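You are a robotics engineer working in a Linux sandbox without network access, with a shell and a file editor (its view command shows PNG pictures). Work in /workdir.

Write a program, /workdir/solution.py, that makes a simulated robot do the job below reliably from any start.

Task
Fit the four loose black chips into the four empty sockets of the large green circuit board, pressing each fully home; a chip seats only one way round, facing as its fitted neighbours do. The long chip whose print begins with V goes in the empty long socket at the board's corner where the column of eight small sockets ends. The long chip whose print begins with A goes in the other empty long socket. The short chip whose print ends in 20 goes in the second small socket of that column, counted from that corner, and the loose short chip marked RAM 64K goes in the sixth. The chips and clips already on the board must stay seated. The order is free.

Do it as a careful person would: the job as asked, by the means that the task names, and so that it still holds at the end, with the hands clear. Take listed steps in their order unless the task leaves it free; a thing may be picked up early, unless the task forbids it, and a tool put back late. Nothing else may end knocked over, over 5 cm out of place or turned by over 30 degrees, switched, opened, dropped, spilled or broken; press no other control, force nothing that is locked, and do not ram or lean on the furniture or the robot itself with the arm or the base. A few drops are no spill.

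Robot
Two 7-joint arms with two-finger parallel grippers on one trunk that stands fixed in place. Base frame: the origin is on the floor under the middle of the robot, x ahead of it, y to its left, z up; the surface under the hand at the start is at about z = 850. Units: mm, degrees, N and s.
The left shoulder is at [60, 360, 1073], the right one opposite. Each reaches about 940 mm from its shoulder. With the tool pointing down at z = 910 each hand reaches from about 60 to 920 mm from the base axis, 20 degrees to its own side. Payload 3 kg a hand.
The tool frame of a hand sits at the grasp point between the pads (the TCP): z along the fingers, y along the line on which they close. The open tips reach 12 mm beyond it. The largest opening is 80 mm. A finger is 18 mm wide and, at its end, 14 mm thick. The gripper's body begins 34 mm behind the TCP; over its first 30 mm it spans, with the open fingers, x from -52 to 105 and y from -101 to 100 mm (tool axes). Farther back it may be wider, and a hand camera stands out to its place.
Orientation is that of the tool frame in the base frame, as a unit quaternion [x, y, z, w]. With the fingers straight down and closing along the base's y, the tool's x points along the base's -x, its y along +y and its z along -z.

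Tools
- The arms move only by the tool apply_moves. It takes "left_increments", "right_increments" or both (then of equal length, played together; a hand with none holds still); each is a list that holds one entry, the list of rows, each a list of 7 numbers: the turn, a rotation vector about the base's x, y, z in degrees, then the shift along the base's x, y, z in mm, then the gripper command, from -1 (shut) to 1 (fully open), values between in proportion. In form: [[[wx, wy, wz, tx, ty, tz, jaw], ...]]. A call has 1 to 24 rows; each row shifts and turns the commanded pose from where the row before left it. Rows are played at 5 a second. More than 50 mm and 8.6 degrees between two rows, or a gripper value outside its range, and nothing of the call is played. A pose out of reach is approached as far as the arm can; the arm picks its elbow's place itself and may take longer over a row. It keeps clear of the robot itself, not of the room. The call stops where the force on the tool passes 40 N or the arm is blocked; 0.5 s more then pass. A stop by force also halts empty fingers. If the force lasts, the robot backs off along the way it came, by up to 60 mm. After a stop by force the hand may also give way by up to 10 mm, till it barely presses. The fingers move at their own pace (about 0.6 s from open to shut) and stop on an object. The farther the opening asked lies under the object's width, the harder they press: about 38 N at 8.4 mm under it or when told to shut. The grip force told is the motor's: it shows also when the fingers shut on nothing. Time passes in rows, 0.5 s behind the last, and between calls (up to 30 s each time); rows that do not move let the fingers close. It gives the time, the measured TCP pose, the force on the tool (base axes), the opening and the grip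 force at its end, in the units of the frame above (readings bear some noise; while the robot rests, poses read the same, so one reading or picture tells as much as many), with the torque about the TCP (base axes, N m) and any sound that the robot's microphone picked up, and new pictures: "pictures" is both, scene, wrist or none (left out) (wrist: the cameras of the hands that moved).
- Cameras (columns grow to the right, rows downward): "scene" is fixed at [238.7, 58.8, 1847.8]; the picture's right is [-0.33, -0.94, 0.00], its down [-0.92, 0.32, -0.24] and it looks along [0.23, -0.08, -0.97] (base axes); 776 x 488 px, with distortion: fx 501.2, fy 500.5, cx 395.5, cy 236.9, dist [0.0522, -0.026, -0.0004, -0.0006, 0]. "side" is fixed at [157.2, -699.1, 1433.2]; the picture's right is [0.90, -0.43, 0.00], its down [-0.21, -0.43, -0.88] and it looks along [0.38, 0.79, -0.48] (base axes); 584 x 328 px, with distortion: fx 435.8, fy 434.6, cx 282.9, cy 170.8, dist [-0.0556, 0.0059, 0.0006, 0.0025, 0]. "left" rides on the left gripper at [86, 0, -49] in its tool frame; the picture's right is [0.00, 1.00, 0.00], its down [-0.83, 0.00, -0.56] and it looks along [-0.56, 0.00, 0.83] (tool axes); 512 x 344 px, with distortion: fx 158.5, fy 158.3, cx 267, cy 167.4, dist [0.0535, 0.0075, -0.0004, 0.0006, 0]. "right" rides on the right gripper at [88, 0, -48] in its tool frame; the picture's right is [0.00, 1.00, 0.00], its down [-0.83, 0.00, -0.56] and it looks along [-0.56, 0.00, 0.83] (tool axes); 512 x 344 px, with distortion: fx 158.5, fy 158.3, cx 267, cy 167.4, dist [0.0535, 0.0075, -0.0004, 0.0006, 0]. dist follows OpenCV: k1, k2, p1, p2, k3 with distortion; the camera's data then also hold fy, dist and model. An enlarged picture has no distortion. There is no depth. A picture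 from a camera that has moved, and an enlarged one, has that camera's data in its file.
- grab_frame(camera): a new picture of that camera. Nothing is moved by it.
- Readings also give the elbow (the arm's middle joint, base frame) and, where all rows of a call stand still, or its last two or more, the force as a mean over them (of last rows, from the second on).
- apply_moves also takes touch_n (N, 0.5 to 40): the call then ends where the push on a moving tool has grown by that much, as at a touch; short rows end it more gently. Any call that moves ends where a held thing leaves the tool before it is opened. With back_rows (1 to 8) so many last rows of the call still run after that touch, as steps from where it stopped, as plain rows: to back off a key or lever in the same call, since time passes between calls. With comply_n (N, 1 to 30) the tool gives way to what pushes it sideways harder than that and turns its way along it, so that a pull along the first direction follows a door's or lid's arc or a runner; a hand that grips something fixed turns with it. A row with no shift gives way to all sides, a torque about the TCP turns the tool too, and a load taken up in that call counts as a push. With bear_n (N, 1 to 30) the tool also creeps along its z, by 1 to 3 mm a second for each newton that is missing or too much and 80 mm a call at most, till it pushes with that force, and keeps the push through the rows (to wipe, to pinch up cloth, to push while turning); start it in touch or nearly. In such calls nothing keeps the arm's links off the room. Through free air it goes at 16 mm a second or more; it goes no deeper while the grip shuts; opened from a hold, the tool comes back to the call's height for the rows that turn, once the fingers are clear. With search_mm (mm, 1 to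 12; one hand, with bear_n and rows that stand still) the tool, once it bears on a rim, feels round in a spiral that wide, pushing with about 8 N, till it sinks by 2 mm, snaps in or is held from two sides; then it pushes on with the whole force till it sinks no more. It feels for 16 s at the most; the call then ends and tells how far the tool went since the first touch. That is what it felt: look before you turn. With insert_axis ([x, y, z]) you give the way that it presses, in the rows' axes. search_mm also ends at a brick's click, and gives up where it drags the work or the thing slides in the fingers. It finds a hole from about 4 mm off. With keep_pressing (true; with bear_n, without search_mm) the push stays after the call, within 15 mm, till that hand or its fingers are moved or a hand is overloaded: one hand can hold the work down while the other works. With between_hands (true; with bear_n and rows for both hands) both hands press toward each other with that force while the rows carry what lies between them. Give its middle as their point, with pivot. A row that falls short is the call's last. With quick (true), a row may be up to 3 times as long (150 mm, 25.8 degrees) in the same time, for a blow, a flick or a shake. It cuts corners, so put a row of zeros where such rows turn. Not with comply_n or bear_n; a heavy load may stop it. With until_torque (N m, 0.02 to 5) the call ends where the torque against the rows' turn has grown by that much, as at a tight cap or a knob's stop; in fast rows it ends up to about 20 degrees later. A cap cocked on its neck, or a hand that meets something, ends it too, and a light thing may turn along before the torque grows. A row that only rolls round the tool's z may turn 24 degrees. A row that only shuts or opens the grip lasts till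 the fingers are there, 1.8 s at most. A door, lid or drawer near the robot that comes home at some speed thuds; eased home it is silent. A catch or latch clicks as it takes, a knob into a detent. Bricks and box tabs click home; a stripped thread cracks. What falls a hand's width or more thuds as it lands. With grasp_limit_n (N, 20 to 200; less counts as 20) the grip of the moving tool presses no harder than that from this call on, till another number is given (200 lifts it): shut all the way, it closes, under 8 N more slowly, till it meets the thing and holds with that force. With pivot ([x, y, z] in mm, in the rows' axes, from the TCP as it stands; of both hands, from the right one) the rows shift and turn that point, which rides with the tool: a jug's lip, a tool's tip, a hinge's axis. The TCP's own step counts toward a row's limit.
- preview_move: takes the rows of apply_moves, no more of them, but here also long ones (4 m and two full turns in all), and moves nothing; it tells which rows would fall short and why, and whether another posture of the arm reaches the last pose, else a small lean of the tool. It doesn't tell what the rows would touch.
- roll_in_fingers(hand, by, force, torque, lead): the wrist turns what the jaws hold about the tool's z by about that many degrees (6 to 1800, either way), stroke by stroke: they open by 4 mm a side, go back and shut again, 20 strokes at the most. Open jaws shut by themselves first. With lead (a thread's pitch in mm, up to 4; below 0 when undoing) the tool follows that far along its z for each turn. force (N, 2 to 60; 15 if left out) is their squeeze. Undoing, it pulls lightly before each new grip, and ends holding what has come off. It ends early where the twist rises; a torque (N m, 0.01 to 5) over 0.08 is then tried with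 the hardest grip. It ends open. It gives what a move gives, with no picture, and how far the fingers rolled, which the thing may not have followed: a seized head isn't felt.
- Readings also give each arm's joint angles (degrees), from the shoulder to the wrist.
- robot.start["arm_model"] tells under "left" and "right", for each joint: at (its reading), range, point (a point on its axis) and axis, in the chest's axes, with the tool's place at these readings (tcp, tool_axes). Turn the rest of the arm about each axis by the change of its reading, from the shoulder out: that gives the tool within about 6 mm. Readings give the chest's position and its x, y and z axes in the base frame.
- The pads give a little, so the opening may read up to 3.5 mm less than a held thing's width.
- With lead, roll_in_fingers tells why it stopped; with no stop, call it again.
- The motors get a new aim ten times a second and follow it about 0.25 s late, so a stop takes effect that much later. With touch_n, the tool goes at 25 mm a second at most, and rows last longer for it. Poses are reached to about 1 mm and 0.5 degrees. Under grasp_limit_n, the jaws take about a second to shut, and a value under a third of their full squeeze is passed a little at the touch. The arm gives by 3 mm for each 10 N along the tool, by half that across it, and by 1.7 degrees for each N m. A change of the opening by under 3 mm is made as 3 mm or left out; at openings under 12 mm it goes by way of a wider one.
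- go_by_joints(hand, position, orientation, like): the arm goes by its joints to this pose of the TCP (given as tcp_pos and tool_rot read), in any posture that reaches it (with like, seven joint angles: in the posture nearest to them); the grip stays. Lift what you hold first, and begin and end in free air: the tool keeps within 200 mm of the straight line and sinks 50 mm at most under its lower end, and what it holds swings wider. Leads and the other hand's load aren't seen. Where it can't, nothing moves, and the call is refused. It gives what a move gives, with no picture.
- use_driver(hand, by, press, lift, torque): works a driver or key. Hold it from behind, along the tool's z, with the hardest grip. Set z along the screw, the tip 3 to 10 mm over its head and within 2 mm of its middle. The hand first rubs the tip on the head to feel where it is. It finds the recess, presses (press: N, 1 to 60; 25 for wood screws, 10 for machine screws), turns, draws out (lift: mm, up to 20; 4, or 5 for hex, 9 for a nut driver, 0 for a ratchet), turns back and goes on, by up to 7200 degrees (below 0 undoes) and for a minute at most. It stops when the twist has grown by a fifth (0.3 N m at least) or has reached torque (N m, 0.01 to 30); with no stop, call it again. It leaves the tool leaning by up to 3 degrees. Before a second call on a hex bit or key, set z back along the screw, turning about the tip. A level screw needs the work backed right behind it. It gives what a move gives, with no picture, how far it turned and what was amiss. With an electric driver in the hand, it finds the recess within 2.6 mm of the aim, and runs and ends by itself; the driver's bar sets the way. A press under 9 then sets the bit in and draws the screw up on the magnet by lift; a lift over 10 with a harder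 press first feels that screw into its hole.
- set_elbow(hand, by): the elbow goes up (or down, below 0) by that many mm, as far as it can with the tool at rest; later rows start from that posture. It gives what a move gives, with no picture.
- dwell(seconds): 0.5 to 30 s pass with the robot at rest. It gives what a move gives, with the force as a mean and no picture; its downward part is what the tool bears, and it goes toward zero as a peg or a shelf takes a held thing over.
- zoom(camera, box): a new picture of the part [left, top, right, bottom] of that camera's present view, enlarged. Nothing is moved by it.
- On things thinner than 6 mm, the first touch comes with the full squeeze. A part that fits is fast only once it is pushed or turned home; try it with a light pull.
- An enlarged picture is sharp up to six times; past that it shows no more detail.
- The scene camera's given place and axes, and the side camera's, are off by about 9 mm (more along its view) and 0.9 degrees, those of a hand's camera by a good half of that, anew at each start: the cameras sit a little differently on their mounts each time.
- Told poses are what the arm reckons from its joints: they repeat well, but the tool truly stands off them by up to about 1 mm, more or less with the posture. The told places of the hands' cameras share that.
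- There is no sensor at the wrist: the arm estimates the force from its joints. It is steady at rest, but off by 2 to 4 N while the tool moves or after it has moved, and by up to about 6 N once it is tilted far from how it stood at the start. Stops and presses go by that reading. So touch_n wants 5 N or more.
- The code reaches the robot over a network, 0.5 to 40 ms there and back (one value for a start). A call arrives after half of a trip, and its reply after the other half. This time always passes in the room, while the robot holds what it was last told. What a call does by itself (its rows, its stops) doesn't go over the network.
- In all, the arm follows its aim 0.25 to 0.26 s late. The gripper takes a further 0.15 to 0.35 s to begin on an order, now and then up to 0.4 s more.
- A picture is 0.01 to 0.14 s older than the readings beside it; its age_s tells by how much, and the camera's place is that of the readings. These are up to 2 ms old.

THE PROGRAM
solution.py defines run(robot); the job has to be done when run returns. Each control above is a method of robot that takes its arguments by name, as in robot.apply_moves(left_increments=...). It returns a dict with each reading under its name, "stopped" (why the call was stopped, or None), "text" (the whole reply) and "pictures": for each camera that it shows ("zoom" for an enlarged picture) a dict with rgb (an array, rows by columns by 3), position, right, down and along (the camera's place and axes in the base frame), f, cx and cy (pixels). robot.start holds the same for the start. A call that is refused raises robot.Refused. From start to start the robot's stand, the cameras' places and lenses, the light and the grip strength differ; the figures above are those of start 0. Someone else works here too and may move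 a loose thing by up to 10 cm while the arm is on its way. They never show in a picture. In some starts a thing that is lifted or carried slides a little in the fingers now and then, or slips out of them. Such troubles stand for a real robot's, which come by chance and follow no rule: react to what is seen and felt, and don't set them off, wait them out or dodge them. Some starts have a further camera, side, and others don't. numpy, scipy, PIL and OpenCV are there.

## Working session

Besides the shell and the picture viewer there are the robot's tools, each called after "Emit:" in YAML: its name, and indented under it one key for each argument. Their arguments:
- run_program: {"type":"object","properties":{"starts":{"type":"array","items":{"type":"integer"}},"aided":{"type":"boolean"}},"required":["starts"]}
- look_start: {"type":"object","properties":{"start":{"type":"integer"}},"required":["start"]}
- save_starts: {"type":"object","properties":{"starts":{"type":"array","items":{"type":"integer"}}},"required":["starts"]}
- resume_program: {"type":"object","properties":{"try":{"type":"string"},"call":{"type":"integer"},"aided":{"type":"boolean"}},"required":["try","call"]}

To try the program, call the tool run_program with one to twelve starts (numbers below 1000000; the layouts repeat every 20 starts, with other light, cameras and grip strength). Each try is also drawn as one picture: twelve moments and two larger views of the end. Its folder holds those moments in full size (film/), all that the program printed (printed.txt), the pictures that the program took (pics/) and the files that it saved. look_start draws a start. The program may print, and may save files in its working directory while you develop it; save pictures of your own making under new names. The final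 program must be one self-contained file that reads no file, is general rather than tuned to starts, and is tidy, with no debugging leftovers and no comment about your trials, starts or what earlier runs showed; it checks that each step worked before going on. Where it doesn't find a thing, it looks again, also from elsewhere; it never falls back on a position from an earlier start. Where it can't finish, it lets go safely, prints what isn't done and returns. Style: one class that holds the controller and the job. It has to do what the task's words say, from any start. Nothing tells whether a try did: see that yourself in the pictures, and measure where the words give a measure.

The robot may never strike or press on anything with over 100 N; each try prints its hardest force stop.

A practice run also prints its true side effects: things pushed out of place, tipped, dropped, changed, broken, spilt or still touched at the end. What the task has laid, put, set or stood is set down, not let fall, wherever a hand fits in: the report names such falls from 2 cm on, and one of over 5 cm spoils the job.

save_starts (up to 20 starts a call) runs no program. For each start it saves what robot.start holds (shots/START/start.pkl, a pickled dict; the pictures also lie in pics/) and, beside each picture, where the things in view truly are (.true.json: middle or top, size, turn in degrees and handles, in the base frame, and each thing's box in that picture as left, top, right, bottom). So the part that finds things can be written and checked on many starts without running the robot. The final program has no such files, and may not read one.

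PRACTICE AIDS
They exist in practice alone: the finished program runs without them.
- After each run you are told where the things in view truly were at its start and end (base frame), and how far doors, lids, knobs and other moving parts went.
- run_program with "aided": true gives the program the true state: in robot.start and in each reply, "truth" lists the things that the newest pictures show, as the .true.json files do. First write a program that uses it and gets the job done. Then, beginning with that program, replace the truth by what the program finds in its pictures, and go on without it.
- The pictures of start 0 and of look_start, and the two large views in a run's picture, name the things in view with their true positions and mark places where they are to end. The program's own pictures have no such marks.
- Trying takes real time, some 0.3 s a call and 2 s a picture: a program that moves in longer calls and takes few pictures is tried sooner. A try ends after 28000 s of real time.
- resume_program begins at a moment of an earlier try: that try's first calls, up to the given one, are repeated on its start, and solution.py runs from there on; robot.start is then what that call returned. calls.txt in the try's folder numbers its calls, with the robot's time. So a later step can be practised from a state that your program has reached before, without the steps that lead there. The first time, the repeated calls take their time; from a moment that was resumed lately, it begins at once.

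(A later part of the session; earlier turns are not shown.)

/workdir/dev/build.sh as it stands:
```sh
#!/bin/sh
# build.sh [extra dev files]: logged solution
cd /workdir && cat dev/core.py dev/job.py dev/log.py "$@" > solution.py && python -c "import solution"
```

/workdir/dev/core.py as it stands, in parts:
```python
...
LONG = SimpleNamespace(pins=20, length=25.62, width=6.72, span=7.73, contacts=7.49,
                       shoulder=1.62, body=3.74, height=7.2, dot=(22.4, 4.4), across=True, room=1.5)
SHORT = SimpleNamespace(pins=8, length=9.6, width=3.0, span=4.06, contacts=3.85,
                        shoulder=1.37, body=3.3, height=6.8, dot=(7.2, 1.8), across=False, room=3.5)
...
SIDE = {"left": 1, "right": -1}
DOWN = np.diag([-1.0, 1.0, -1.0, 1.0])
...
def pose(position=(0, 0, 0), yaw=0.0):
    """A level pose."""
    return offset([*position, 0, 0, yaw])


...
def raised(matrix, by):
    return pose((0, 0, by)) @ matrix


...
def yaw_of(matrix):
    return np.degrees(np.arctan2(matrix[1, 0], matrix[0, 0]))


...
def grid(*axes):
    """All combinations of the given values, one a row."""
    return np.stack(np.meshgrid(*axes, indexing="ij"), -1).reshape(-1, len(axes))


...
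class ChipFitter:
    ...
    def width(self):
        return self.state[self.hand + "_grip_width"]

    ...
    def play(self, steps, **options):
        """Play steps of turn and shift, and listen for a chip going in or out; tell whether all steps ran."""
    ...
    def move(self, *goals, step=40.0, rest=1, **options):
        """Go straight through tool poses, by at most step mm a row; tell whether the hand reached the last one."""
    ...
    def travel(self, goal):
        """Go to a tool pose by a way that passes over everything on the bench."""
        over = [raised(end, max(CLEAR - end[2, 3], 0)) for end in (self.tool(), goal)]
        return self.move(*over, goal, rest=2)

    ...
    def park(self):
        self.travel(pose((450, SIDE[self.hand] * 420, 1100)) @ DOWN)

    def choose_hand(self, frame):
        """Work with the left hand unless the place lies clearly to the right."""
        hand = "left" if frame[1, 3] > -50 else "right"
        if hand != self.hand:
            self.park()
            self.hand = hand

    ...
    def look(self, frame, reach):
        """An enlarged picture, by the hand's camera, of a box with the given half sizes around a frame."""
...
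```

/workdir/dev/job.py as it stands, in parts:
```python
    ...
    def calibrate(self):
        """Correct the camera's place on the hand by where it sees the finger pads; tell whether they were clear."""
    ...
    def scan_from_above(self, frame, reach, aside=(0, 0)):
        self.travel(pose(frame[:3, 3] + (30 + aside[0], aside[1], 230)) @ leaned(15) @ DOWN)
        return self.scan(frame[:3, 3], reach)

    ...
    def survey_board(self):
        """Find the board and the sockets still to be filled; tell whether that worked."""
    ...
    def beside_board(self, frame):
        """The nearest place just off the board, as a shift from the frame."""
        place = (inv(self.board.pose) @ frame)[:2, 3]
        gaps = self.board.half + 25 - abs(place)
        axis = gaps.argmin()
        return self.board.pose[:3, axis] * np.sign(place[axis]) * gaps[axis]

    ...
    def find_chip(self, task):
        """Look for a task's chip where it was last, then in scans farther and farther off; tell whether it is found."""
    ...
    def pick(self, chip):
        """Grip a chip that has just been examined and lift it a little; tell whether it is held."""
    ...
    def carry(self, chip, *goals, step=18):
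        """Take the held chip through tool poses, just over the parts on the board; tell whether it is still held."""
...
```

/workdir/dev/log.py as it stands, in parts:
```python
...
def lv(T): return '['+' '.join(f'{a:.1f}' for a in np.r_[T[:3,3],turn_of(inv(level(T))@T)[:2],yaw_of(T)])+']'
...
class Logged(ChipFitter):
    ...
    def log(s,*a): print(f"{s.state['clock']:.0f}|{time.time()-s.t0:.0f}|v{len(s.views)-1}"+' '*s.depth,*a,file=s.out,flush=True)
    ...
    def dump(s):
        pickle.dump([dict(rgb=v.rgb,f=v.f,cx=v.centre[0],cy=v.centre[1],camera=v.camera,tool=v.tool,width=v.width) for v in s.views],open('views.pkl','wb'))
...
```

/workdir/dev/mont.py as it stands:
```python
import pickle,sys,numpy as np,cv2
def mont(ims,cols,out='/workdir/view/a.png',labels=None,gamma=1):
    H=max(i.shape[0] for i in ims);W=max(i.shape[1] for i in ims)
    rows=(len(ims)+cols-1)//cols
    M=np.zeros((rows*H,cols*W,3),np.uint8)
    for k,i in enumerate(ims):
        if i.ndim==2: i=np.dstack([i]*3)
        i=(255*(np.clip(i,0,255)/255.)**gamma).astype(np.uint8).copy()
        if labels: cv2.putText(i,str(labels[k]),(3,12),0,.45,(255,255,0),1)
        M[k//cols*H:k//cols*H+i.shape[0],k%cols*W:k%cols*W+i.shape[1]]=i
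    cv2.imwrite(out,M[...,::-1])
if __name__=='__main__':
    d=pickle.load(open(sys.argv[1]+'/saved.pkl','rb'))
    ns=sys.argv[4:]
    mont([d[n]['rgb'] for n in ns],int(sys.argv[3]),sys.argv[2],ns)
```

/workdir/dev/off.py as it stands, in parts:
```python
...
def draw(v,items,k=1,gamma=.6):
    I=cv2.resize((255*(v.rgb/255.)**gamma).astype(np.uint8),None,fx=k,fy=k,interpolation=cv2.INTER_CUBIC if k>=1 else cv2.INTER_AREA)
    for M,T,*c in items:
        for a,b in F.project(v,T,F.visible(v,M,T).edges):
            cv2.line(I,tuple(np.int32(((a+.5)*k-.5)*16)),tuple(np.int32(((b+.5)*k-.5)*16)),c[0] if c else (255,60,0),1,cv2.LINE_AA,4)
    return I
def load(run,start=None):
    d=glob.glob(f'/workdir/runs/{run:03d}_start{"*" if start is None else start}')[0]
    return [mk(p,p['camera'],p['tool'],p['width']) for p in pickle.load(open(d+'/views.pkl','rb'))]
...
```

```bash
cd /workdir && cat > dev/holds.py <<'E'
import sys,re,glob,numpy as np
def vs(l): return [np.array(x.split(),float) for x in re.findall(r'\[([-\d. ]+)\]',l)]
for d in sorted(sum((glob.glob(f'/workdir/runs/{r}_start*') for r in sys.argv[1:]),[])):
    L=open(d+'/log.txt').read().split('\n'); out=''
    for i,l in enumerate(L):
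        if '>> attempt' in l: mark=l.split()[-1]
        if ' pick ' in l and ('True' in l or 'LEFT' in L[i-1]):
            tool=vs(L[i-2])[0]; chip=vs(L[i-4])[-1]
            out+=f' | {mark} {tool[2]-chip[2]:.1f}'
        if ' hold ' in l: out+=f' {-vs(l)[0][2]:.1f}'
        if 'LEFT THE' in l: out+=' DROP'
    print(d.split('start')[-1].rjust(3),out)
E
python dev/holds.py 010 011
```

```text
  0  | V 7.9 8.0 7.8 | 20 7.0 6.8 6.8 | 64K 8.1 8.3 DROP | A 8.9 9.3 9.2 | 64K 8.2 8.3 8.3
  1  | V 8.4 8.7 8.7 | 20 7.8 7.5 7.5 | 64K 7.5 7.3 7.4 | A 8.0 8.1 8.1
 10  | V 8.3 8.4 8.4 | 20 8.0 7.7 7.7 | 64K 7.8 7.6 DROP | 64K 8.4 8.1 DROP | 64K 8.2 8.4 8.4 | A 8.7 8.6 8.6
 11  | V 8.4 8.3 8.4 | 20 7.7 7.4 7.4 | 64K 7.8 7.6 7.6 | A 9.1 9.3 9.3
  2  | V 8.9 8.9 8.8 | 20 7.6 7.4 7.4 | 64K 8.1 7.9 7.9 | A 9.5 9.6 9.6
  3  | V 8.5 8.6 8.6 | 20 7.3 7.3 7.3 | 64K 7.5 7.5 7.5 | A 9.5 9.5 9.6 DROP
  4  | V 7.8 7.9 DROP | V 8.5 8.2 8.3 | 20 7.8 7.6 7.6 | 64K 8.0 7.9 DROP | 64K 8.0 7.9 7.9 | A 8.3 8.9 8.4
  5  | V 7.8 7.6 7.7 | 20 7.1 7.4 7.4 | 64K 7.8 7.7 7.7 | 64K 9.7 | 64K 9.1 7.9 7.8 | A 9.4 9.3 9.3
  6  | V 7.5 7.6 9.5 | 20 7.5 7.4 7.4 | 64K 8.1 8.1 8.1 | A 8.6 8.5 8.6
  7  | V 7.7 8.1 8.2 | 20 7.3 7.2 7.2 | 64K 8.4 8.1 8.2 | A 8.5 8.5 8.5
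  8  | V 7.7 7.7 7.8 | 20 7.8 7.8 7.8 | 64K 8.2 7.9 8.0 | A 7.7 7.8 7.9
  9  | V 8.2 8.5 8.5 | 20 7.6 7.6 7.6 | 64K 7.3 7.1 7.1 | A 8.3 8.4 | A 7.9 7.6 | A 7.5 7.1 7.3
```

```bash
cd /workdir && cp dev/job.py dev/job_v1.py && cp dev/core.py dev/core_v1.py && cat shots/0/pics/000_scene.true.json | head -c 600; cat > dev/x5.py <<'E'
class Dev(Logged):
    def run(s):
        rng=np.random.default_rng(int(abs(s.lens['scene']['position'][0])*1000))
        truth={}; zoom=s.robot.zoom
        class R:
            def __getattr__(_,n): return getattr(real,n)
            def zoom(_,**k):
                r=real.zoom(**k)
                t=r.get('truth') or []
                for x in (t if isinstance(t,list) else [t]): truth[len(truth)]=x
                return r
        real=s.robot; s.robot=R()
        for s.hand in SIDE:
            s.opening=20; s.park(); s.calibrate()
        s.opening=34; s.survey_board()
        area=(pose(s.board.pose[:3,3]),abs(s.board.pose[:2,:2])@s.board.half+40)
        s.choose_hand(area[0]); s.scan_from_above(*area); s.log('BEFORE')
        for t in s.tasks.values():
            for _ in range(3):
                if s.find_chip(t):
                    s.choose_hand(t.socket.pose)
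                    if s.pick(t.chip): break
            c=t.chip; aside=s.beside_board(t.socket.pose)
            goal=pose(t.socket.pose[:3,3],yaw_of(s.tool()@DOWN))@DOWN; entry=pose(aside)@goal
            behind=max((entry-s.tool())[:3,3]@aside/(aside@aside),0)
            if not s.carry(c,pose(aside*behind)@s.tool(),entry): s.log('EARLY'); continue
            wild=rng.random()<.6
            at=pose(aside*rng.uniform(0.05,.75)+wild*np.r_[rng.uniform(-9,9,2),0])@goal@pose(yaw=wild*rng.uniform(-25,25))
            s.carry(c,at); s.log('DROP',t.mark,wild,lv(s.tool()))
            s.opening=s.width()+12; u=-aside/norm(aside)
            s.play([[0]*6]*2); s.move(raised(s.tool(),30))
        s.opening=34
        s.choose_hand(area[0]); truth.clear(); s.scan_from_above(*area); s.log('AFTER')
        pickle.dump(dict(truth),open('truth.pkl','wb'))
        eye=(s.tool()@s.mount[s.hand])[:3,3]; top=s.tool()
        places={x['name']:x for x in truth.values() if x.get('name') in('video chip','sound chip','spare memory chip','U11 memory chip')}
        for n,x in places.items():
            p=np.array(x['middle'],float); k=SHORT if 'memory' in n else LONG
            s.travel(pose((p-eye)*(1-140/(eye-p)[2]))@top); s.look(pose(p),(k.length+8,k.length+8,4)); s.log('CLOSE',n,p)
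E
dev/build.sh dev/x5.py
```

```text
{"time_s": 0.0, "things": [{"name": "circuit board", "centre": [693.0, -66.0, 865.0], "size": [367.0, 208.0, 27.0], "yaw": -90.0, "tilt": 0, "foot_top_z": [852.0, 879.0], "box": [270, 66, 443, 206]}, {"name": "sound chip", "centre": [450.0, -50.0, 854.0], "size": [52.0, 15.0, 7.0], "yaw": -90.0, "tilt": 0, "foot_top_z": [850.0, 857.0], "box": [392, 236, 419, 252]}, {"name": "processor chip", "centre": [622.0, -76.0, 861.0], "size": [52.0, 15.0, 7.0], "yaw": -90.0, "tilt": 0, "foot_top_z": [858.0, 865.0], "box": [376, 155, 396, 168]}, {"name": "display chip", "centre": [622.0, -13.0, 861.0], "s
```

```bash
cd /workdir && sed -i "s/x\['middle'\]/x['centre']/; s/(t if isinstance(t,list) else \[t\])/(t if isinstance(t,list) else t.get('things',[t]))/; s/s.log('CLOSE',n,p)/s.log('CLOSE',n,p,x['yaw'],x['tilt'])/" dev/x5.py && dev/build.sh dev/x5.py
```

```text
(no output)
```

Emit:
run_program:
  starts: [0,1,2,5,7,8]
  aided: true

```text
start 0: the program ran to its end; ended at 133 s after 125 calls; force stops 0; side effects: sound chip tipped; picture: runs/014_start0/film.png
truly, at the start (base frame, mm): circuit board middle [693.0, -66.0, 865.0], turned -90.0 degrees; sound chip middle [450.0, -50.0, 854.0], turned -90.0 degrees; processor chip middle [622.0, -76.0, 861.0], turned -90.0 degrees; display chip middle [622.0, -13.0, 861.0], turned -90.0 degrees; test key middle [592.0, 280.0, 878.0], slid to -0.0 (shut 0.0, open 2.0); video chip middle [450.0, 50.0, 854.0], turned -90.0 degrees; spare memory chip middle [470.0, 150.0, 853.0], turned -90.0 degrees; red crocodile clip middle [712.0, -8.0, 886.0], turned -90.0 degrees; memory chip tester middle [618.0, 310.0, 872.0], turned -90.0 degrees; block battery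 middle [670.0, 319.0, 888.0], turned -90.0 degrees; red banana plug middle [566.0, -395.0, 855.0], turned 63.0 degrees; U11 memory chip middle [400.0, 110.0, 853.0], turned -90.0 degrees; silicone work mat middle [738.0, -62.0, 852.0], turned -91.0 degrees; red test probe middle [534.0, -416.0, 856.0], turned -90.0 degrees; U16 memory chip middle [654.0, 86.0, 861.0], turned -90.0 degrees; black banana plug middle [638.0, -395.0, 855.0], turned 82.0 degrees
truly, at the end (base frame, mm): circuit board middle [693.0, -66.0, 865.0], turned -90.0 degrees; red crocodile clip middle [712.0, -8.0, 886.0], turned -90.0 degrees; silicone work mat middle [738.0, -62.0, 852.0], turned -91.0 degrees; U10 memory chip middle [732.0, 86.0, 861.0], turned -90.0 degrees; U12 memory chip middle [705.0, 86.0, 861.0], turned -90.0 degrees; U11 memory chip middle [717.0, 88.0, 861.0], turned -97.0 degrees; U9 memory chip middle [746.0, 85.0, 861.0], turned -90.0 degrees; U13 memory chip middle [692.0, 86.0, 861.0], turned -90.0 degrees; U14 memory chip middle [679.0, 86.0, 861.0], turned -90.0 degrees; display chip middle [622.0, -13.0, 861.0], turned -90.0 degrees; black crocodile clip middle [798.0, -66.0, 864.0], turned -90.0 degrees; U16 memory chip middle [654.0, 86.0, 861.0], turned -90.0 degrees; round power plug middle [819.0, 70.0, 866.0], turned -90.0 degrees; video chip middle [611.0, 47.0, 861.0], turned -89.0 degrees; processor chip middle [622.0, -76.0, 861.0], turned -90.0 degrees; board power switch middle [801.0, 99.0, 867.0], turned to -0.0 degrees (shut 0.0, open 22.0)
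truly, parts that move: test key slides from 0 (shut) to 2 (open) mm: -0 at the start, -0 to -0 on the way, -0 at the end; tester socket lever turns from 0 (shut) to 85 (open) degrees: 0 at the start, 0 to 0 on the way, 0 at the end; eraser start key slides from 0 (shut) to 2 (open) mm: -0 at the start, -0 to -0 on the way, -0 at the end; eraser timer dial turns from 0 (shut) to 270 (open) degrees: 0 at the start, 0 to 0 on the way, 0 at the end; board power switch turns from 0 (shut) to 22 (open) degrees: -0 at the start, -0 to -0 on the way, -0 at the end; colour trimmer turns from 0 (shut) to 240 (open) degrees: 40 at the start, 40 to 40 on the way, 40 at the end; channel switch slides from 0 (shut) to 4 (open) mm: 0 at the start, 0 to 0 on the way, 0 at the end

start 1: the program ran to its end; ended at 124 s after 121 calls; force stops 0; side effects: none; picture: runs/014_start1/film.png
truly, at the start (base frame, mm): circuit board middle [643.0, -116.0, 865.0], turned -90.0 degrees; tester socket lever middle [535.0, 290.0, 901.0], turned to 0.0 degrees (shut 0.0, open 85.0); test key middle [542.0, 230.0, 878.0], slid to -0.0 (shut 0.0, open 2.0); block battery middle [620.0, 270.0, 888.0], turned -90.0 degrees; memory chip tester middle [568.0, 260.0, 872.0], turned -90.0 degrees; spare memory chip middle [420.0, 100.0, 853.0], turned -90.0 degrees; colour trimmer middle [583.0, 45.0, 860.0], turned to 40.0 degrees (shut 0.0, open 240.0); block battery middle [602.0, 336.0, 858.0], turned -6.0 degrees; processor chip middle [572.0, -126.0, 861.0], turned -90.0 degrees; U16 memory chip middle [604.0, 36.0, 861.0], turned -90.0 degrees; eraser timer dial middle [674.0, 338.0, 884.0], turned to 0.0 degrees (shut 0.0, open 270.0); U14 memory chip middle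 [629.0, 36.0, 861.0], turned -90.0 degrees; windowed chip middle [541.0, 378.0, 859.0], turned -87.0 degrees; U13 memory chip middle [642.0, 36.0, 861.0], turned -90.0 degrees; windowed chip middle [503.0, 378.0, 859.0], turned -92.0 degrees; U12 memory chip middle [655.0, 36.0, 861.0], turned -90.0 degrees
truly, at the end (base frame, mm): circuit board middle [643.0, -116.0, 865.0], turned -90.0 degrees; red crocodile clip middle [662.0, -57.0, 886.0], turned -90.0 degrees; channel switch middle [752.0, -9.0, 862.0], slid to 0.0 (shut 0.0, open 4.0); U9 memory chip middle [696.0, 35.0, 861.0], turned -90.0 degrees; U10 memory chip middle [682.0, 36.0, 861.0], turned -90.0 degrees; round power plug middle [769.0, 20.0, 866.0], turned -90.0 degrees; U11 memory chip middle [667.0, 38.0, 861.0], turned -90.0 degrees; U12 memory chip middle [655.0, 36.0, 861.0], turned -90.0 degrees; silicone work mat middle [688.0, -112.0, 852.0], turned -91.0 degrees; board power switch middle [751.0, 49.0, 867.0], turned to -0.0 degrees (shut 0.0, open 22.0); black crocodile clip middle [748.0, -115.0, 864.0], turned -90.0 degrees; U13 memory chip middle [642.0, 36.0, 861.0], turned -90.0 degrees; U14 memory chip middle [629.0, 36.0, 861.0], turned -90.0 degrees; spare memory chip middle [615.0, 42.0, 861.0], turned -90.0 degrees; U16 memory chip middle [604.0, 36.0, 861.0], turned -90.0 degrees; screw middle [832.0, -55.0, 854.0], turned -60.0 degrees
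truly, parts that move: tester socket lever turns from 0 (shut) to 85 (open) degrees: 0 at the start, 0 to 0 on the way, 0 at the end; test key slides from 0 (shut) to 2 (open) mm: -0 at the start, -0 to -0 on the way, -0 at the end; colour trimmer turns from 0 (shut) to 240 (open) degrees: 40 at the start, 40 to 40 on the way, 40 at the end; eraser timer dial turns from 0 (shut) to 270 (open) degrees: 0 at the start, 0 to 0 on the way, 0 at the end; eraser start key slides from 0 (shut) to 2 (open) mm: -0 at the start, -0 to -0 on the way, -0 at the end; channel switch slides from 0 (shut) to 4 (open) mm: 0 at the start, 0 to 0 on the way, 0 at the end; board power switch turns from 0 (shut) to 22 (open) degrees: -0 at the start, -0 to -0 on the way, -0 at the end

start 2: the program ran to its end; ended at 127 s after 117 calls; force stops 0; side effects: none; picture: runs/014_start2/film.png
truly, at the start (base frame, mm): circuit board middle [693.0, -116.0, 865.0], turned -90.0 degrees; block battery middle [670.0, 269.0, 888.0], turned -90.0 degrees; tester socket lever middle [585.0, 289.0, 901.0], turned to 0.0 degrees (shut 0.0, open 85.0); test key middle [592.0, 230.0, 878.0], slid to -0.0 (shut 0.0, open 2.0); memory chip tester middle [618.0, 260.0, 872.0], turned -90.0 degrees; eraser timer dial middle [724.0, 338.0, 884.0], turned to 0.0 degrees (shut 0.0, open 270.0); eraser start key middle [732.0, 384.0, 909.0], slid to -0.0 (shut 0.0, open 2.0); block battery middle [652.0, 336.0, 858.0], turned -6.0 degrees; colour trimmer middle [633.0, 44.0, 860.0], turned to 40.0 degrees (shut 0.0, open 240.0); U16 memory chip middle [654.0, 36.0, 861.0], turned -90.0 degrees; U14 memory chip middle [679.0, 36.0, 861.0], turned -90.0 degrees; U13 memory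 chip middle [692.0, 36.0, 861.0], turned -90.0 degrees; processor chip middle [622.0, -126.0, 861.0], turned -90.0 degrees; U12 memory chip middle [705.0, 36.0, 861.0], turned -90.0 degrees; jumper clip middle [811.0, 178.0, 855.0], turned -90.0 degrees; U10 memory chip middle [732.0, 36.0, 861.0], turned -90.0 degrees
truly, at the end (base frame, mm): circuit board middle [693.0, -116.0, 865.0], turned -90.0 degrees; red crocodile clip middle [712.0, -58.0, 886.0], turned -90.0 degrees; black crocodile clip middle [798.0, -116.0, 864.0], turned -90.0 degrees; silicone work mat middle [738.0, -112.0, 852.0], turned -91.0 degrees; processor chip middle [622.0, -126.0, 861.0], turned -90.0 degrees; display chip middle [622.0, -63.0, 861.0], turned -90.0 degrees; windowed chip middle [553.0, 378.0, 859.0], turned -92.0 degrees; tester socket lever middle [585.0, 289.0, 901.0], turned to 0.0 degrees (shut 0.0, open 85.0); U10 memory chip middle [732.0, 36.0, 861.0], turned -90.0 degrees; chip tray middle [572.0, 400.0, 854.0], turned -90.0 degrees; U9 memory chip middle [746.0, 35.0, 861.0], turned -90.0 degrees; U12 memory chip middle [705.0, 36.0, 861.0], turned -90.0 degrees; round power plug middle [819.0, 20.0, 866.0], turned -90.0 degrees; U13 memory chip middle [692.0, 36.0, 861.0], turned -90.0 degrees; U14 memory chip middle [679.0, 36.0, 861.0], turned -90.0 degrees; windowed chip middle [591.0, 378.0, 859.0], turned -87.0 degrees
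truly, parts that move: tester socket lever turns from 0 (shut) to 85 (open) degrees: 0 at the start, 0 to 0 on the way, 0 at the end; test key slides from 0 (shut) to 2 (open) mm: -0 at the start, -0 to -0 on the way, -0 at the end; eraser timer dial turns from 0 (shut) to 270 (open) degrees: 0 at the start, 0 to 0 on the way, 0 at the end; eraser start key slides from 0 (shut) to 2 (open) mm: -0 at the start, -0 to -0 on the way, -0 at the end; colour trimmer turns from 0 (shut) to 240 (open) degrees: 40 at the start, 40 to 40 on the way, 40 at the end; channel switch slides from 0 (shut) to 4 (open) mm: 0 at the start, 0 to 0 on the way, 0 at the end; board power switch turns from 0 (shut) to 22 (open) degrees: -0 at the start, -0 to -0 on the way, -0 at the end

start 5: the program ran to its end; ended at 128 s after 119 calls; force stops 0; side effects: none; picture: runs/014_start5/film.png
truly, at the start (base frame, mm): circuit board middle [693.0, -116.0, 865.0], turned -90.0 degrees; red banana plug middle [566.0, -445.0, 855.0], turned 63.0 degrees; processor chip middle [622.0, -126.0, 861.0], turned -90.0 degrees; red test probe middle [534.0, -466.0, 856.0], turned -90.0 degrees; block battery middle [670.0, 269.0, 888.0], turned -90.0 degrees; test key middle [592.0, 230.0, 878.0], slid to -0.0 (shut 0.0, open 2.0); sound chip middle [450.0, -100.0, 854.0], turned -90.0 degrees; black banana plug middle [638.0, -445.0, 855.0], turned 82.0 degrees; black test probe middle [606.0, -466.0, 856.0], turned -90.0 degrees; memory chip tester middle [618.0, 260.0, 872.0], turned -90.0 degrees; eraser timer dial middle [724.0, 338.0, 884.0], turned to 0.0 degrees (shut 0.0, open 270.0); eraser start key middle [732.0, 384.0, 909.0], slid to -0.0 (shut 0.0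, open 2.0); display chip middle [622.0, -63.0, 861.0], turned -90.0 degrees; block battery middle [652.0, 336.0, 858.0], turned -6.0 degrees; brass wool tip cleaner middle [695.0, -472.0, 864.0], turned -90.0 degrees; windowed chip middle [591.0, 378.0, 859.0], turned -87.0 degrees
truly, at the end (base frame, mm): circuit board middle [693.0, -116.0, 865.0], turned -90.0 degrees; silicone work mat middle [738.0, -112.0, 852.0], turned -91.0 degrees; red crocodile clip middle [712.0, -58.0, 886.0], turned -90.0 degrees; sound chip middle [638.0, -191.0, 865.0], turned -91.0 degrees; black crocodile clip middle [798.0, -116.0, 864.0], turned -90.0 degrees; processor chip middle [622.0, -126.0, 861.0], turned -90.0 degrees; display chip middle [622.0, -63.0, 861.0], turned -90.0 degrees; upper chip socket middle [887.0, -154.0, 859.0], turned -93.0 degrees; chip socket middle [887.0, -154.0, 854.0], turned -93.0 degrees; white charging cable middle [865.0, -247.0, 856.0]; upper chip socket middle [899.0, -104.0, 859.0], turned -103.0 degrees; U12 memory chip middle [705.0, 36.0, 861.0], turned -90.0 degrees; U10 memory chip middle [732.0, 36.0, 861.0], turned -90.0 degrees; U9 memory chip middle [746.0, 35.0, 861.0], turned -90.0 degrees; U13 memory chip middle [692.0, 36.0, 861.0], turned -90.0 degrees; chip socket middle [899.0, -104.0, 854.0], turned -103.0 degrees
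truly, parts that move: test key slides from 0 (shut) to 2 (open) mm: -0 at the start, -0 to -0 on the way, -0 at the end; eraser timer dial turns from 0 (shut) to 270 (open) degrees: 0 at the start, 0 to 0 on the way, 0 at the end; eraser start key slides from 0 (shut) to 2 (open) mm: -0 at the start, -0 to -0 on the way, -0 at the end; tester socket lever turns from 0 (shut) to 85 (open) degrees: 0 at the start, 0 to 0 on the way, 0 at the end; channel switch slides from 0 (shut) to 4 (open) mm: 0 at the start, 0 to 0 on the way, 0 at the end; colour trimmer turns from 0 (shut) to 240 (open) degrees: 40 at the start, 40 to 40 on the way, 40 at the end; board power switch turns from 0 (shut) to 22 (open) degrees: -0 at the start, -0 to -0 on the way, -0 at the end

start 7: the program ran to its end; ended at 124 s after 119 calls; force stops 0; side effects: spare ram tipped; picture: runs/014_start7/film.png
truly, at the start (base frame, mm): circuit board middle [643.0, -116.0, 865.0], turned -90.0 degrees; block battery middle [620.0, 269.0, 888.0], turned -90.0 degrees; black banana plug middle [588.0, -445.0, 855.0], turned 82.0 degrees; red banana plug middle [516.0, -445.0, 855.0], turned 63.0 degrees; eraser start key middle [682.0, 384.0, 909.0], slid to -0.0 (shut 0.0, open 2.0); brass wool tip cleaner middle [645.0, -472.0, 864.0], turned -90.0 degrees; test key middle [542.0, 230.0, 878.0], slid to -0.0 (shut 0.0, open 2.0); processor chip middle [572.0, -126.0, 861.0], turned -90.0 degrees; black test probe middle [556.0, -466.0, 856.0], turned -90.0 degrees; eraser timer dial middle [674.0, 338.0, 884.0], turned to 0.0 degrees (shut 0.0, open 270.0); memory chip tester middle [568.0, 260.0, 872.0], turned -90.0 degrees; reading glasses middle [744.0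, -395.0, 858.0], turned -102.0 degrees; block battery middle [602.0, 336.0, 858.0], turned -6.0 degrees; red test probe middle [484.0, -466.0, 856.0], turned -90.0 degrees; windowed chip middle [541.0, 378.0, 859.0], turned -87.0 degrees; ultraviolet eraser middle [741.0, 384.0, 889.0], turned -90.0 degrees
truly, at the end (base frame, mm): circuit board middle [643.0, -116.0, 865.0], turned -90.0 degrees; silicone work mat middle [688.0, -112.0, 852.0], turned -91.0 degrees; red crocodile clip middle [662.0, -58.0, 886.0], turned -90.0 degrees; sound chip middle [584.0, -201.0, 863.0], turned -101.0 degrees; black crocodile clip middle [748.0, -116.0, 864.0], turned -90.0 degrees; processor chip middle [572.0, -126.0, 861.0], turned -90.0 degrees; display chip middle [572.0, -63.0, 861.0], turned -90.0 degrees; channel switch middle [752.0, -9.0, 862.0], slid to 0.0 (shut 0.0, open 4.0); upper chip socket middle [837.0, -154.0, 859.0], turned -93.0 degrees; white charging cable middle [815.0, -247.0, 856.0]; chip socket middle [837.0, -154.0, 854.0], turned -93.0 degrees; upper chip socket middle [849.0, -104.0, 859.0], turned -103.0 degrees; U12 memory chip middle [655.0, 36.0, 861.0], turned -90.0 degrees; U10 memory chip middle [682.0, 36.0, 861.0], turned -90.0 degrees; U13 memory chip middle [642.0, 36.0, 861.0], turned -90.0 degrees; U9 memory chip middle [696.0, 35.0, 861.0], turned -90.0 degrees
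truly, parts that move: eraser start key slides from 0 (shut) to 2 (open) mm: -0 at the start, -0 to -0 on the way, -0 at the end; test key slides from 0 (shut) to 2 (open) mm: -0 at the start, -0 to -0 on the way, -0 at the end; eraser timer dial turns from 0 (shut) to 270 (open) degrees: 0 at the start, 0 to 0 on the way, 0 at the end; channel switch slides from 0 (shut) to 4 (open) mm: 0 at the start, 0 to 0 on the way, 0 at the end; colour trimmer turns from 0 (shut) to 240 (open) degrees: 40 at the start, 40 to 40 on the way, 40 at the end; board power switch turns from 0 (shut) to 22 (open) degrees: -0 at the start, -0 to -0 on the way, -0 at the end

start 8: the program ran to its end; ended at 127 s after 119 calls; force stops 0; side effects: none; picture: runs/014_start8/film.png
truly, at the start (base frame, mm): circuit board middle [693.0, -116.0, 865.0], turned -90.0 degrees; test key middle [592.0, 230.0, 878.0], slid to -0.0 (shut 0.0, open 2.0); spare memory chip middle [470.0, 100.0, 853.0], turned -90.0 degrees; memory chip tester middle [618.0, 260.0, 872.0], turned -90.0 degrees; U11 memory chip middle [400.0, 60.0, 853.0], turned -90.0 degrees; colour trimmer middle [633.0, 44.0, 860.0], turned to 40.0 degrees (shut 0.0, open 240.0); block battery middle [670.0, 269.0, 888.0], turned -90.0 degrees; video chip middle [450.0, 0.0, 854.0], turned -90.0 degrees; processor chip middle [622.0, -126.0, 861.0], turned -90.0 degrees; U16 memory chip middle [654.0, 36.0, 861.0], turned -90.0 degrees; U14 memory chip middle [679.0, 36.0, 861.0], turned -90.0 degrees; display chip middle [622.0, -63.0, 861.0], turned -90.0 degrees; sound chip middle [450.0, -100.0, 854.0], turned -90.0 degrees; U13 memory chip middle [692.0, 36.0, 861.0], turned -90.0 degrees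; U12 memory chip middle [705.0, 36.0, 861.0], turned -90.0 degrees; red crocodile clip middle [712.0, -58.0, 886.0], turned -90.0 degrees
truly, at the end (base frame, mm): circuit board middle [693.0, -116.0, 865.0], turned -90.0 degrees; red crocodile clip middle [712.0, -58.0, 886.0], turned -90.0 degrees; silicone work mat middle [738.0, -112.0, 852.0], turned -91.0 degrees; processor chip middle [622.0, -126.0, 861.0], turned -90.0 degrees; black crocodile clip middle [798.0, -116.0, 864.0], turned -90.0 degrees; sound chip middle [603.0, -189.0, 860.0], turned -89.0 degrees; display chip middle [622.0, -63.0, 861.0], turned -90.0 degrees; channel switch middle [802.0, -9.0, 862.0], slid to 0.0 (shut 0.0, open 4.0); video chip middle [603.0, 1.0, 860.0], turned -89.0 degrees; U12 memory chip middle [705.0, 36.0, 861.0], turned -90.0 degrees; U13 memory chip middle [692.0, 36.0, 861.0], turned -90.0 degrees; U14 memory chip middle [679.0, 36.0, 861.0], turned -90.0 degrees; U10 memory chip middle [732.0, 36.0, 861.0], turned -90.0 degrees; upper chip socket middle [887.0, -154.0, 859.0], turned -93.0 degrees; U9 memory chip middle [746.0, 35.0, 861.0], turned -90.0 degrees; chip socket middle [887.0, -154.0, 854.0], turned -93.0 degrees
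truly, parts that move: test key slides from 0 (shut) to 2 (open) mm: -0 at the start, -0 to -0 on the way, -0 at the end; colour trimmer turns from 0 (shut) to 240 (open) degrees: 40 at the start, 40 to 40 on the way, 40 at the end; eraser start key slides from 0 (shut) to 2 (open) mm: -0 at the start, -0 to -0 on the way, -0 at the end; eraser timer dial turns from 0 (shut) to 270 (open) degrees: 0 at the start, 0 to 0 on the way, 0 at the end; tester socket lever turns from 0 (shut) to 85 (open) degrees: 0 at the start, 0 to 0 on the way, 0 at the end; channel switch slides from 0 (shut) to 4 (open) mm: 0 at the start, 0 to 0 on the way, 0 at the end; board power switch turns from 0 (shut) to 22 (open) degrees: -0 at the start, -0 to -0 on the way, -0 at the end
```

```bash
cd /workdir && cat > dev/d14.py <<'E'
exec(open('/workdir/dev/off.py').read())
D={}
for st in (0,1,2,5,7,8):
    vs=load(14,st); d=SimpleNamespace(close=[])
    for l in open(f'/workdir/runs/014_start{st}/log.txt'):
        i=int(l.split()[0].split('v')[1])
        if 'BEFORE' in l: d.before=vs[i]
        if 'AFTER' in l: d.after=vs[i]
        if 'CLOSE' in l:
            p=np.array(l.split('[')[1].split(']')[0].split(),float); yaw,tilt=map(float,l.split(']')[1].split())
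            d.close.append(SimpleNamespace(view=vs[i],p=p,yaw=yaw,tilt=tilt,name=l.split()[2],kind=SHORT if 'memory' in l else LONG))
    D[st]=d
E
cat > /tmp/a.py <<'E'
exec(open('/workdir/dev/d14.py').read())
cs=[(st,c) for st,d in D.items() for c in d.close]
mont([draw(c.view,[],.75)[10:240,64:320] for st,c in cs],6,labels=[f'{st} {c.name} z{c.p[2]:.0f} t{c.tilt:.0f}' for st,c in cs])
E
python /tmp/a.py
```

```text
(no output)
```

View /workdir/view/a.png

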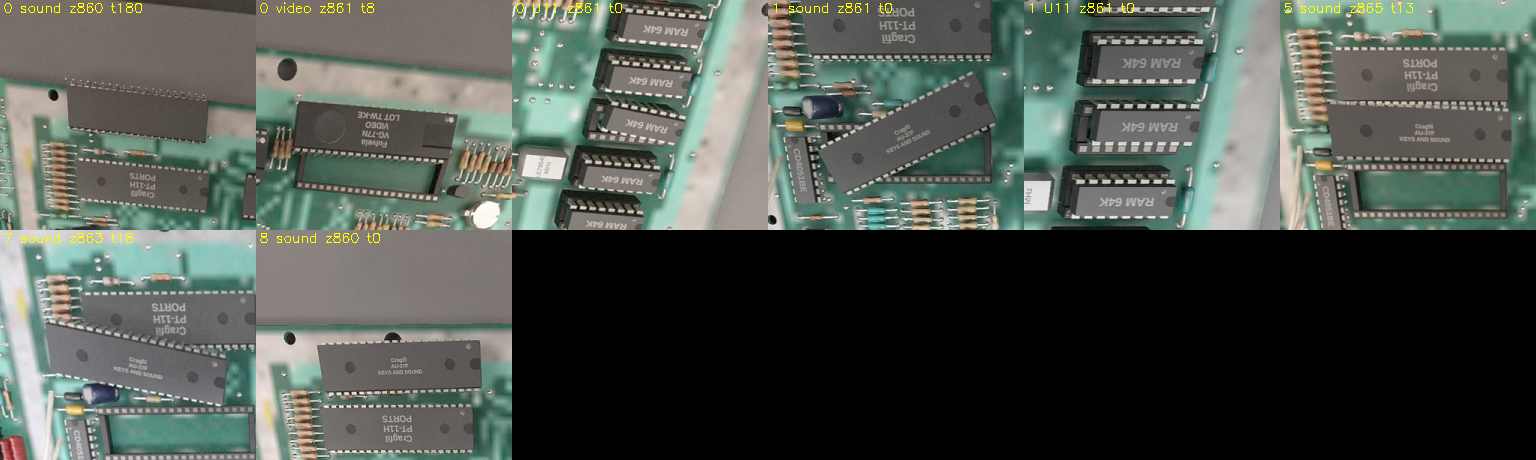

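```bash
cd /workdir && cat > /tmp/a.py <<'E'
exec(open('/workdir/dev/d14.py').read())
def novelty(before,after):
    def detail(v):
        g=np.log(cv2.resize(v.gray,None,fx=.5,fy=.5,interpolation=cv2.INTER_AREA)+8)
        return cv2.GaussianBlur(g,(0,0),.8)-cv2.GaussianBlur(g,(0,0),4)
    old,new=detail(before),detail(after)
    ch=np.min([cv2.blur((new-np.roll(old,s,(0,1)))**2,(15,15)) for s in grid(range(-7,8),range(-7,8))],0)
    return ch/(cv2.blur(new**2+old**2,(15,15))+.005)
ims=[]
for st,d in D.items():
    t=time.time(); n=novelty(d.before,d.after); print(st,d.after.rgb.shape,time.time()-t)
    if st in (0,2,7):
        ims+=[draw(d.after,[],.5)[80:700,80:400], cv2.cvtColor(np.uint8(np.clip(n*255,0,255)),cv2.COLOR_GRAY2RGB)[80:700,80:400]]
mont(ims,6)
E
python /tmp/a.py; grep -h DROP runs/014_start[027]/log.txt
```

```text
0 (1760, 1200, 3) 0.9088637828826904
1 (1760, 1200, 3) 0.6655948162078857
2 (1760, 1200, 3) 0.3955819606781006
5 (1760, 1200, 3) 0.39751672744750977
7 (1760, 1200, 3) 0.41319727897644043
8 (1760, 1200, 3) 0.4053809642791748
64|141|v12 DROP V True [612.3 46.7 885.7 -179.8 0.0 88.1]
81|165|v14 DROP 20 True [674.1 117.6 884.3 180.0 -0.0 -164.6]
98|192|v16 DROP 64K True [718.1 90.2 884.9 -179.8 0.0 174.7]
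121|224|v18 DROP A False [611.8 -143.4 885.0 -179.8 0.0 -90.3]
61|124|v12 DROP V True [614.4 0.3 885.1 -179.5 0.0 97.9]
78|148|v14 DROP 20 True [668.0 47.4 884.3 179.6 0.0 158.0]
95|175|v16 DROP 64K True [724.8 73.6 884.2 -179.8 -0.0 -174.3]
119|205|v18 DROP A True [586.5 -192.6 886.1 -179.9 0.0 -66.5]
58|133|v12 DROP V False [533.2 0.5 886.2 -179.8 -0.0 89.8]
75|157|v14 DROP 20 True [610.1 40.8 884.5 -179.9 -0.0 -174.6]
92|183|v16 DROP 64K True [671.1 81.1 885.9 179.9 -0.0 -177.5]
115|215|v18 DROP A True [579.5 -201.0 886.2 -179.9 0.0 -101.7]
```

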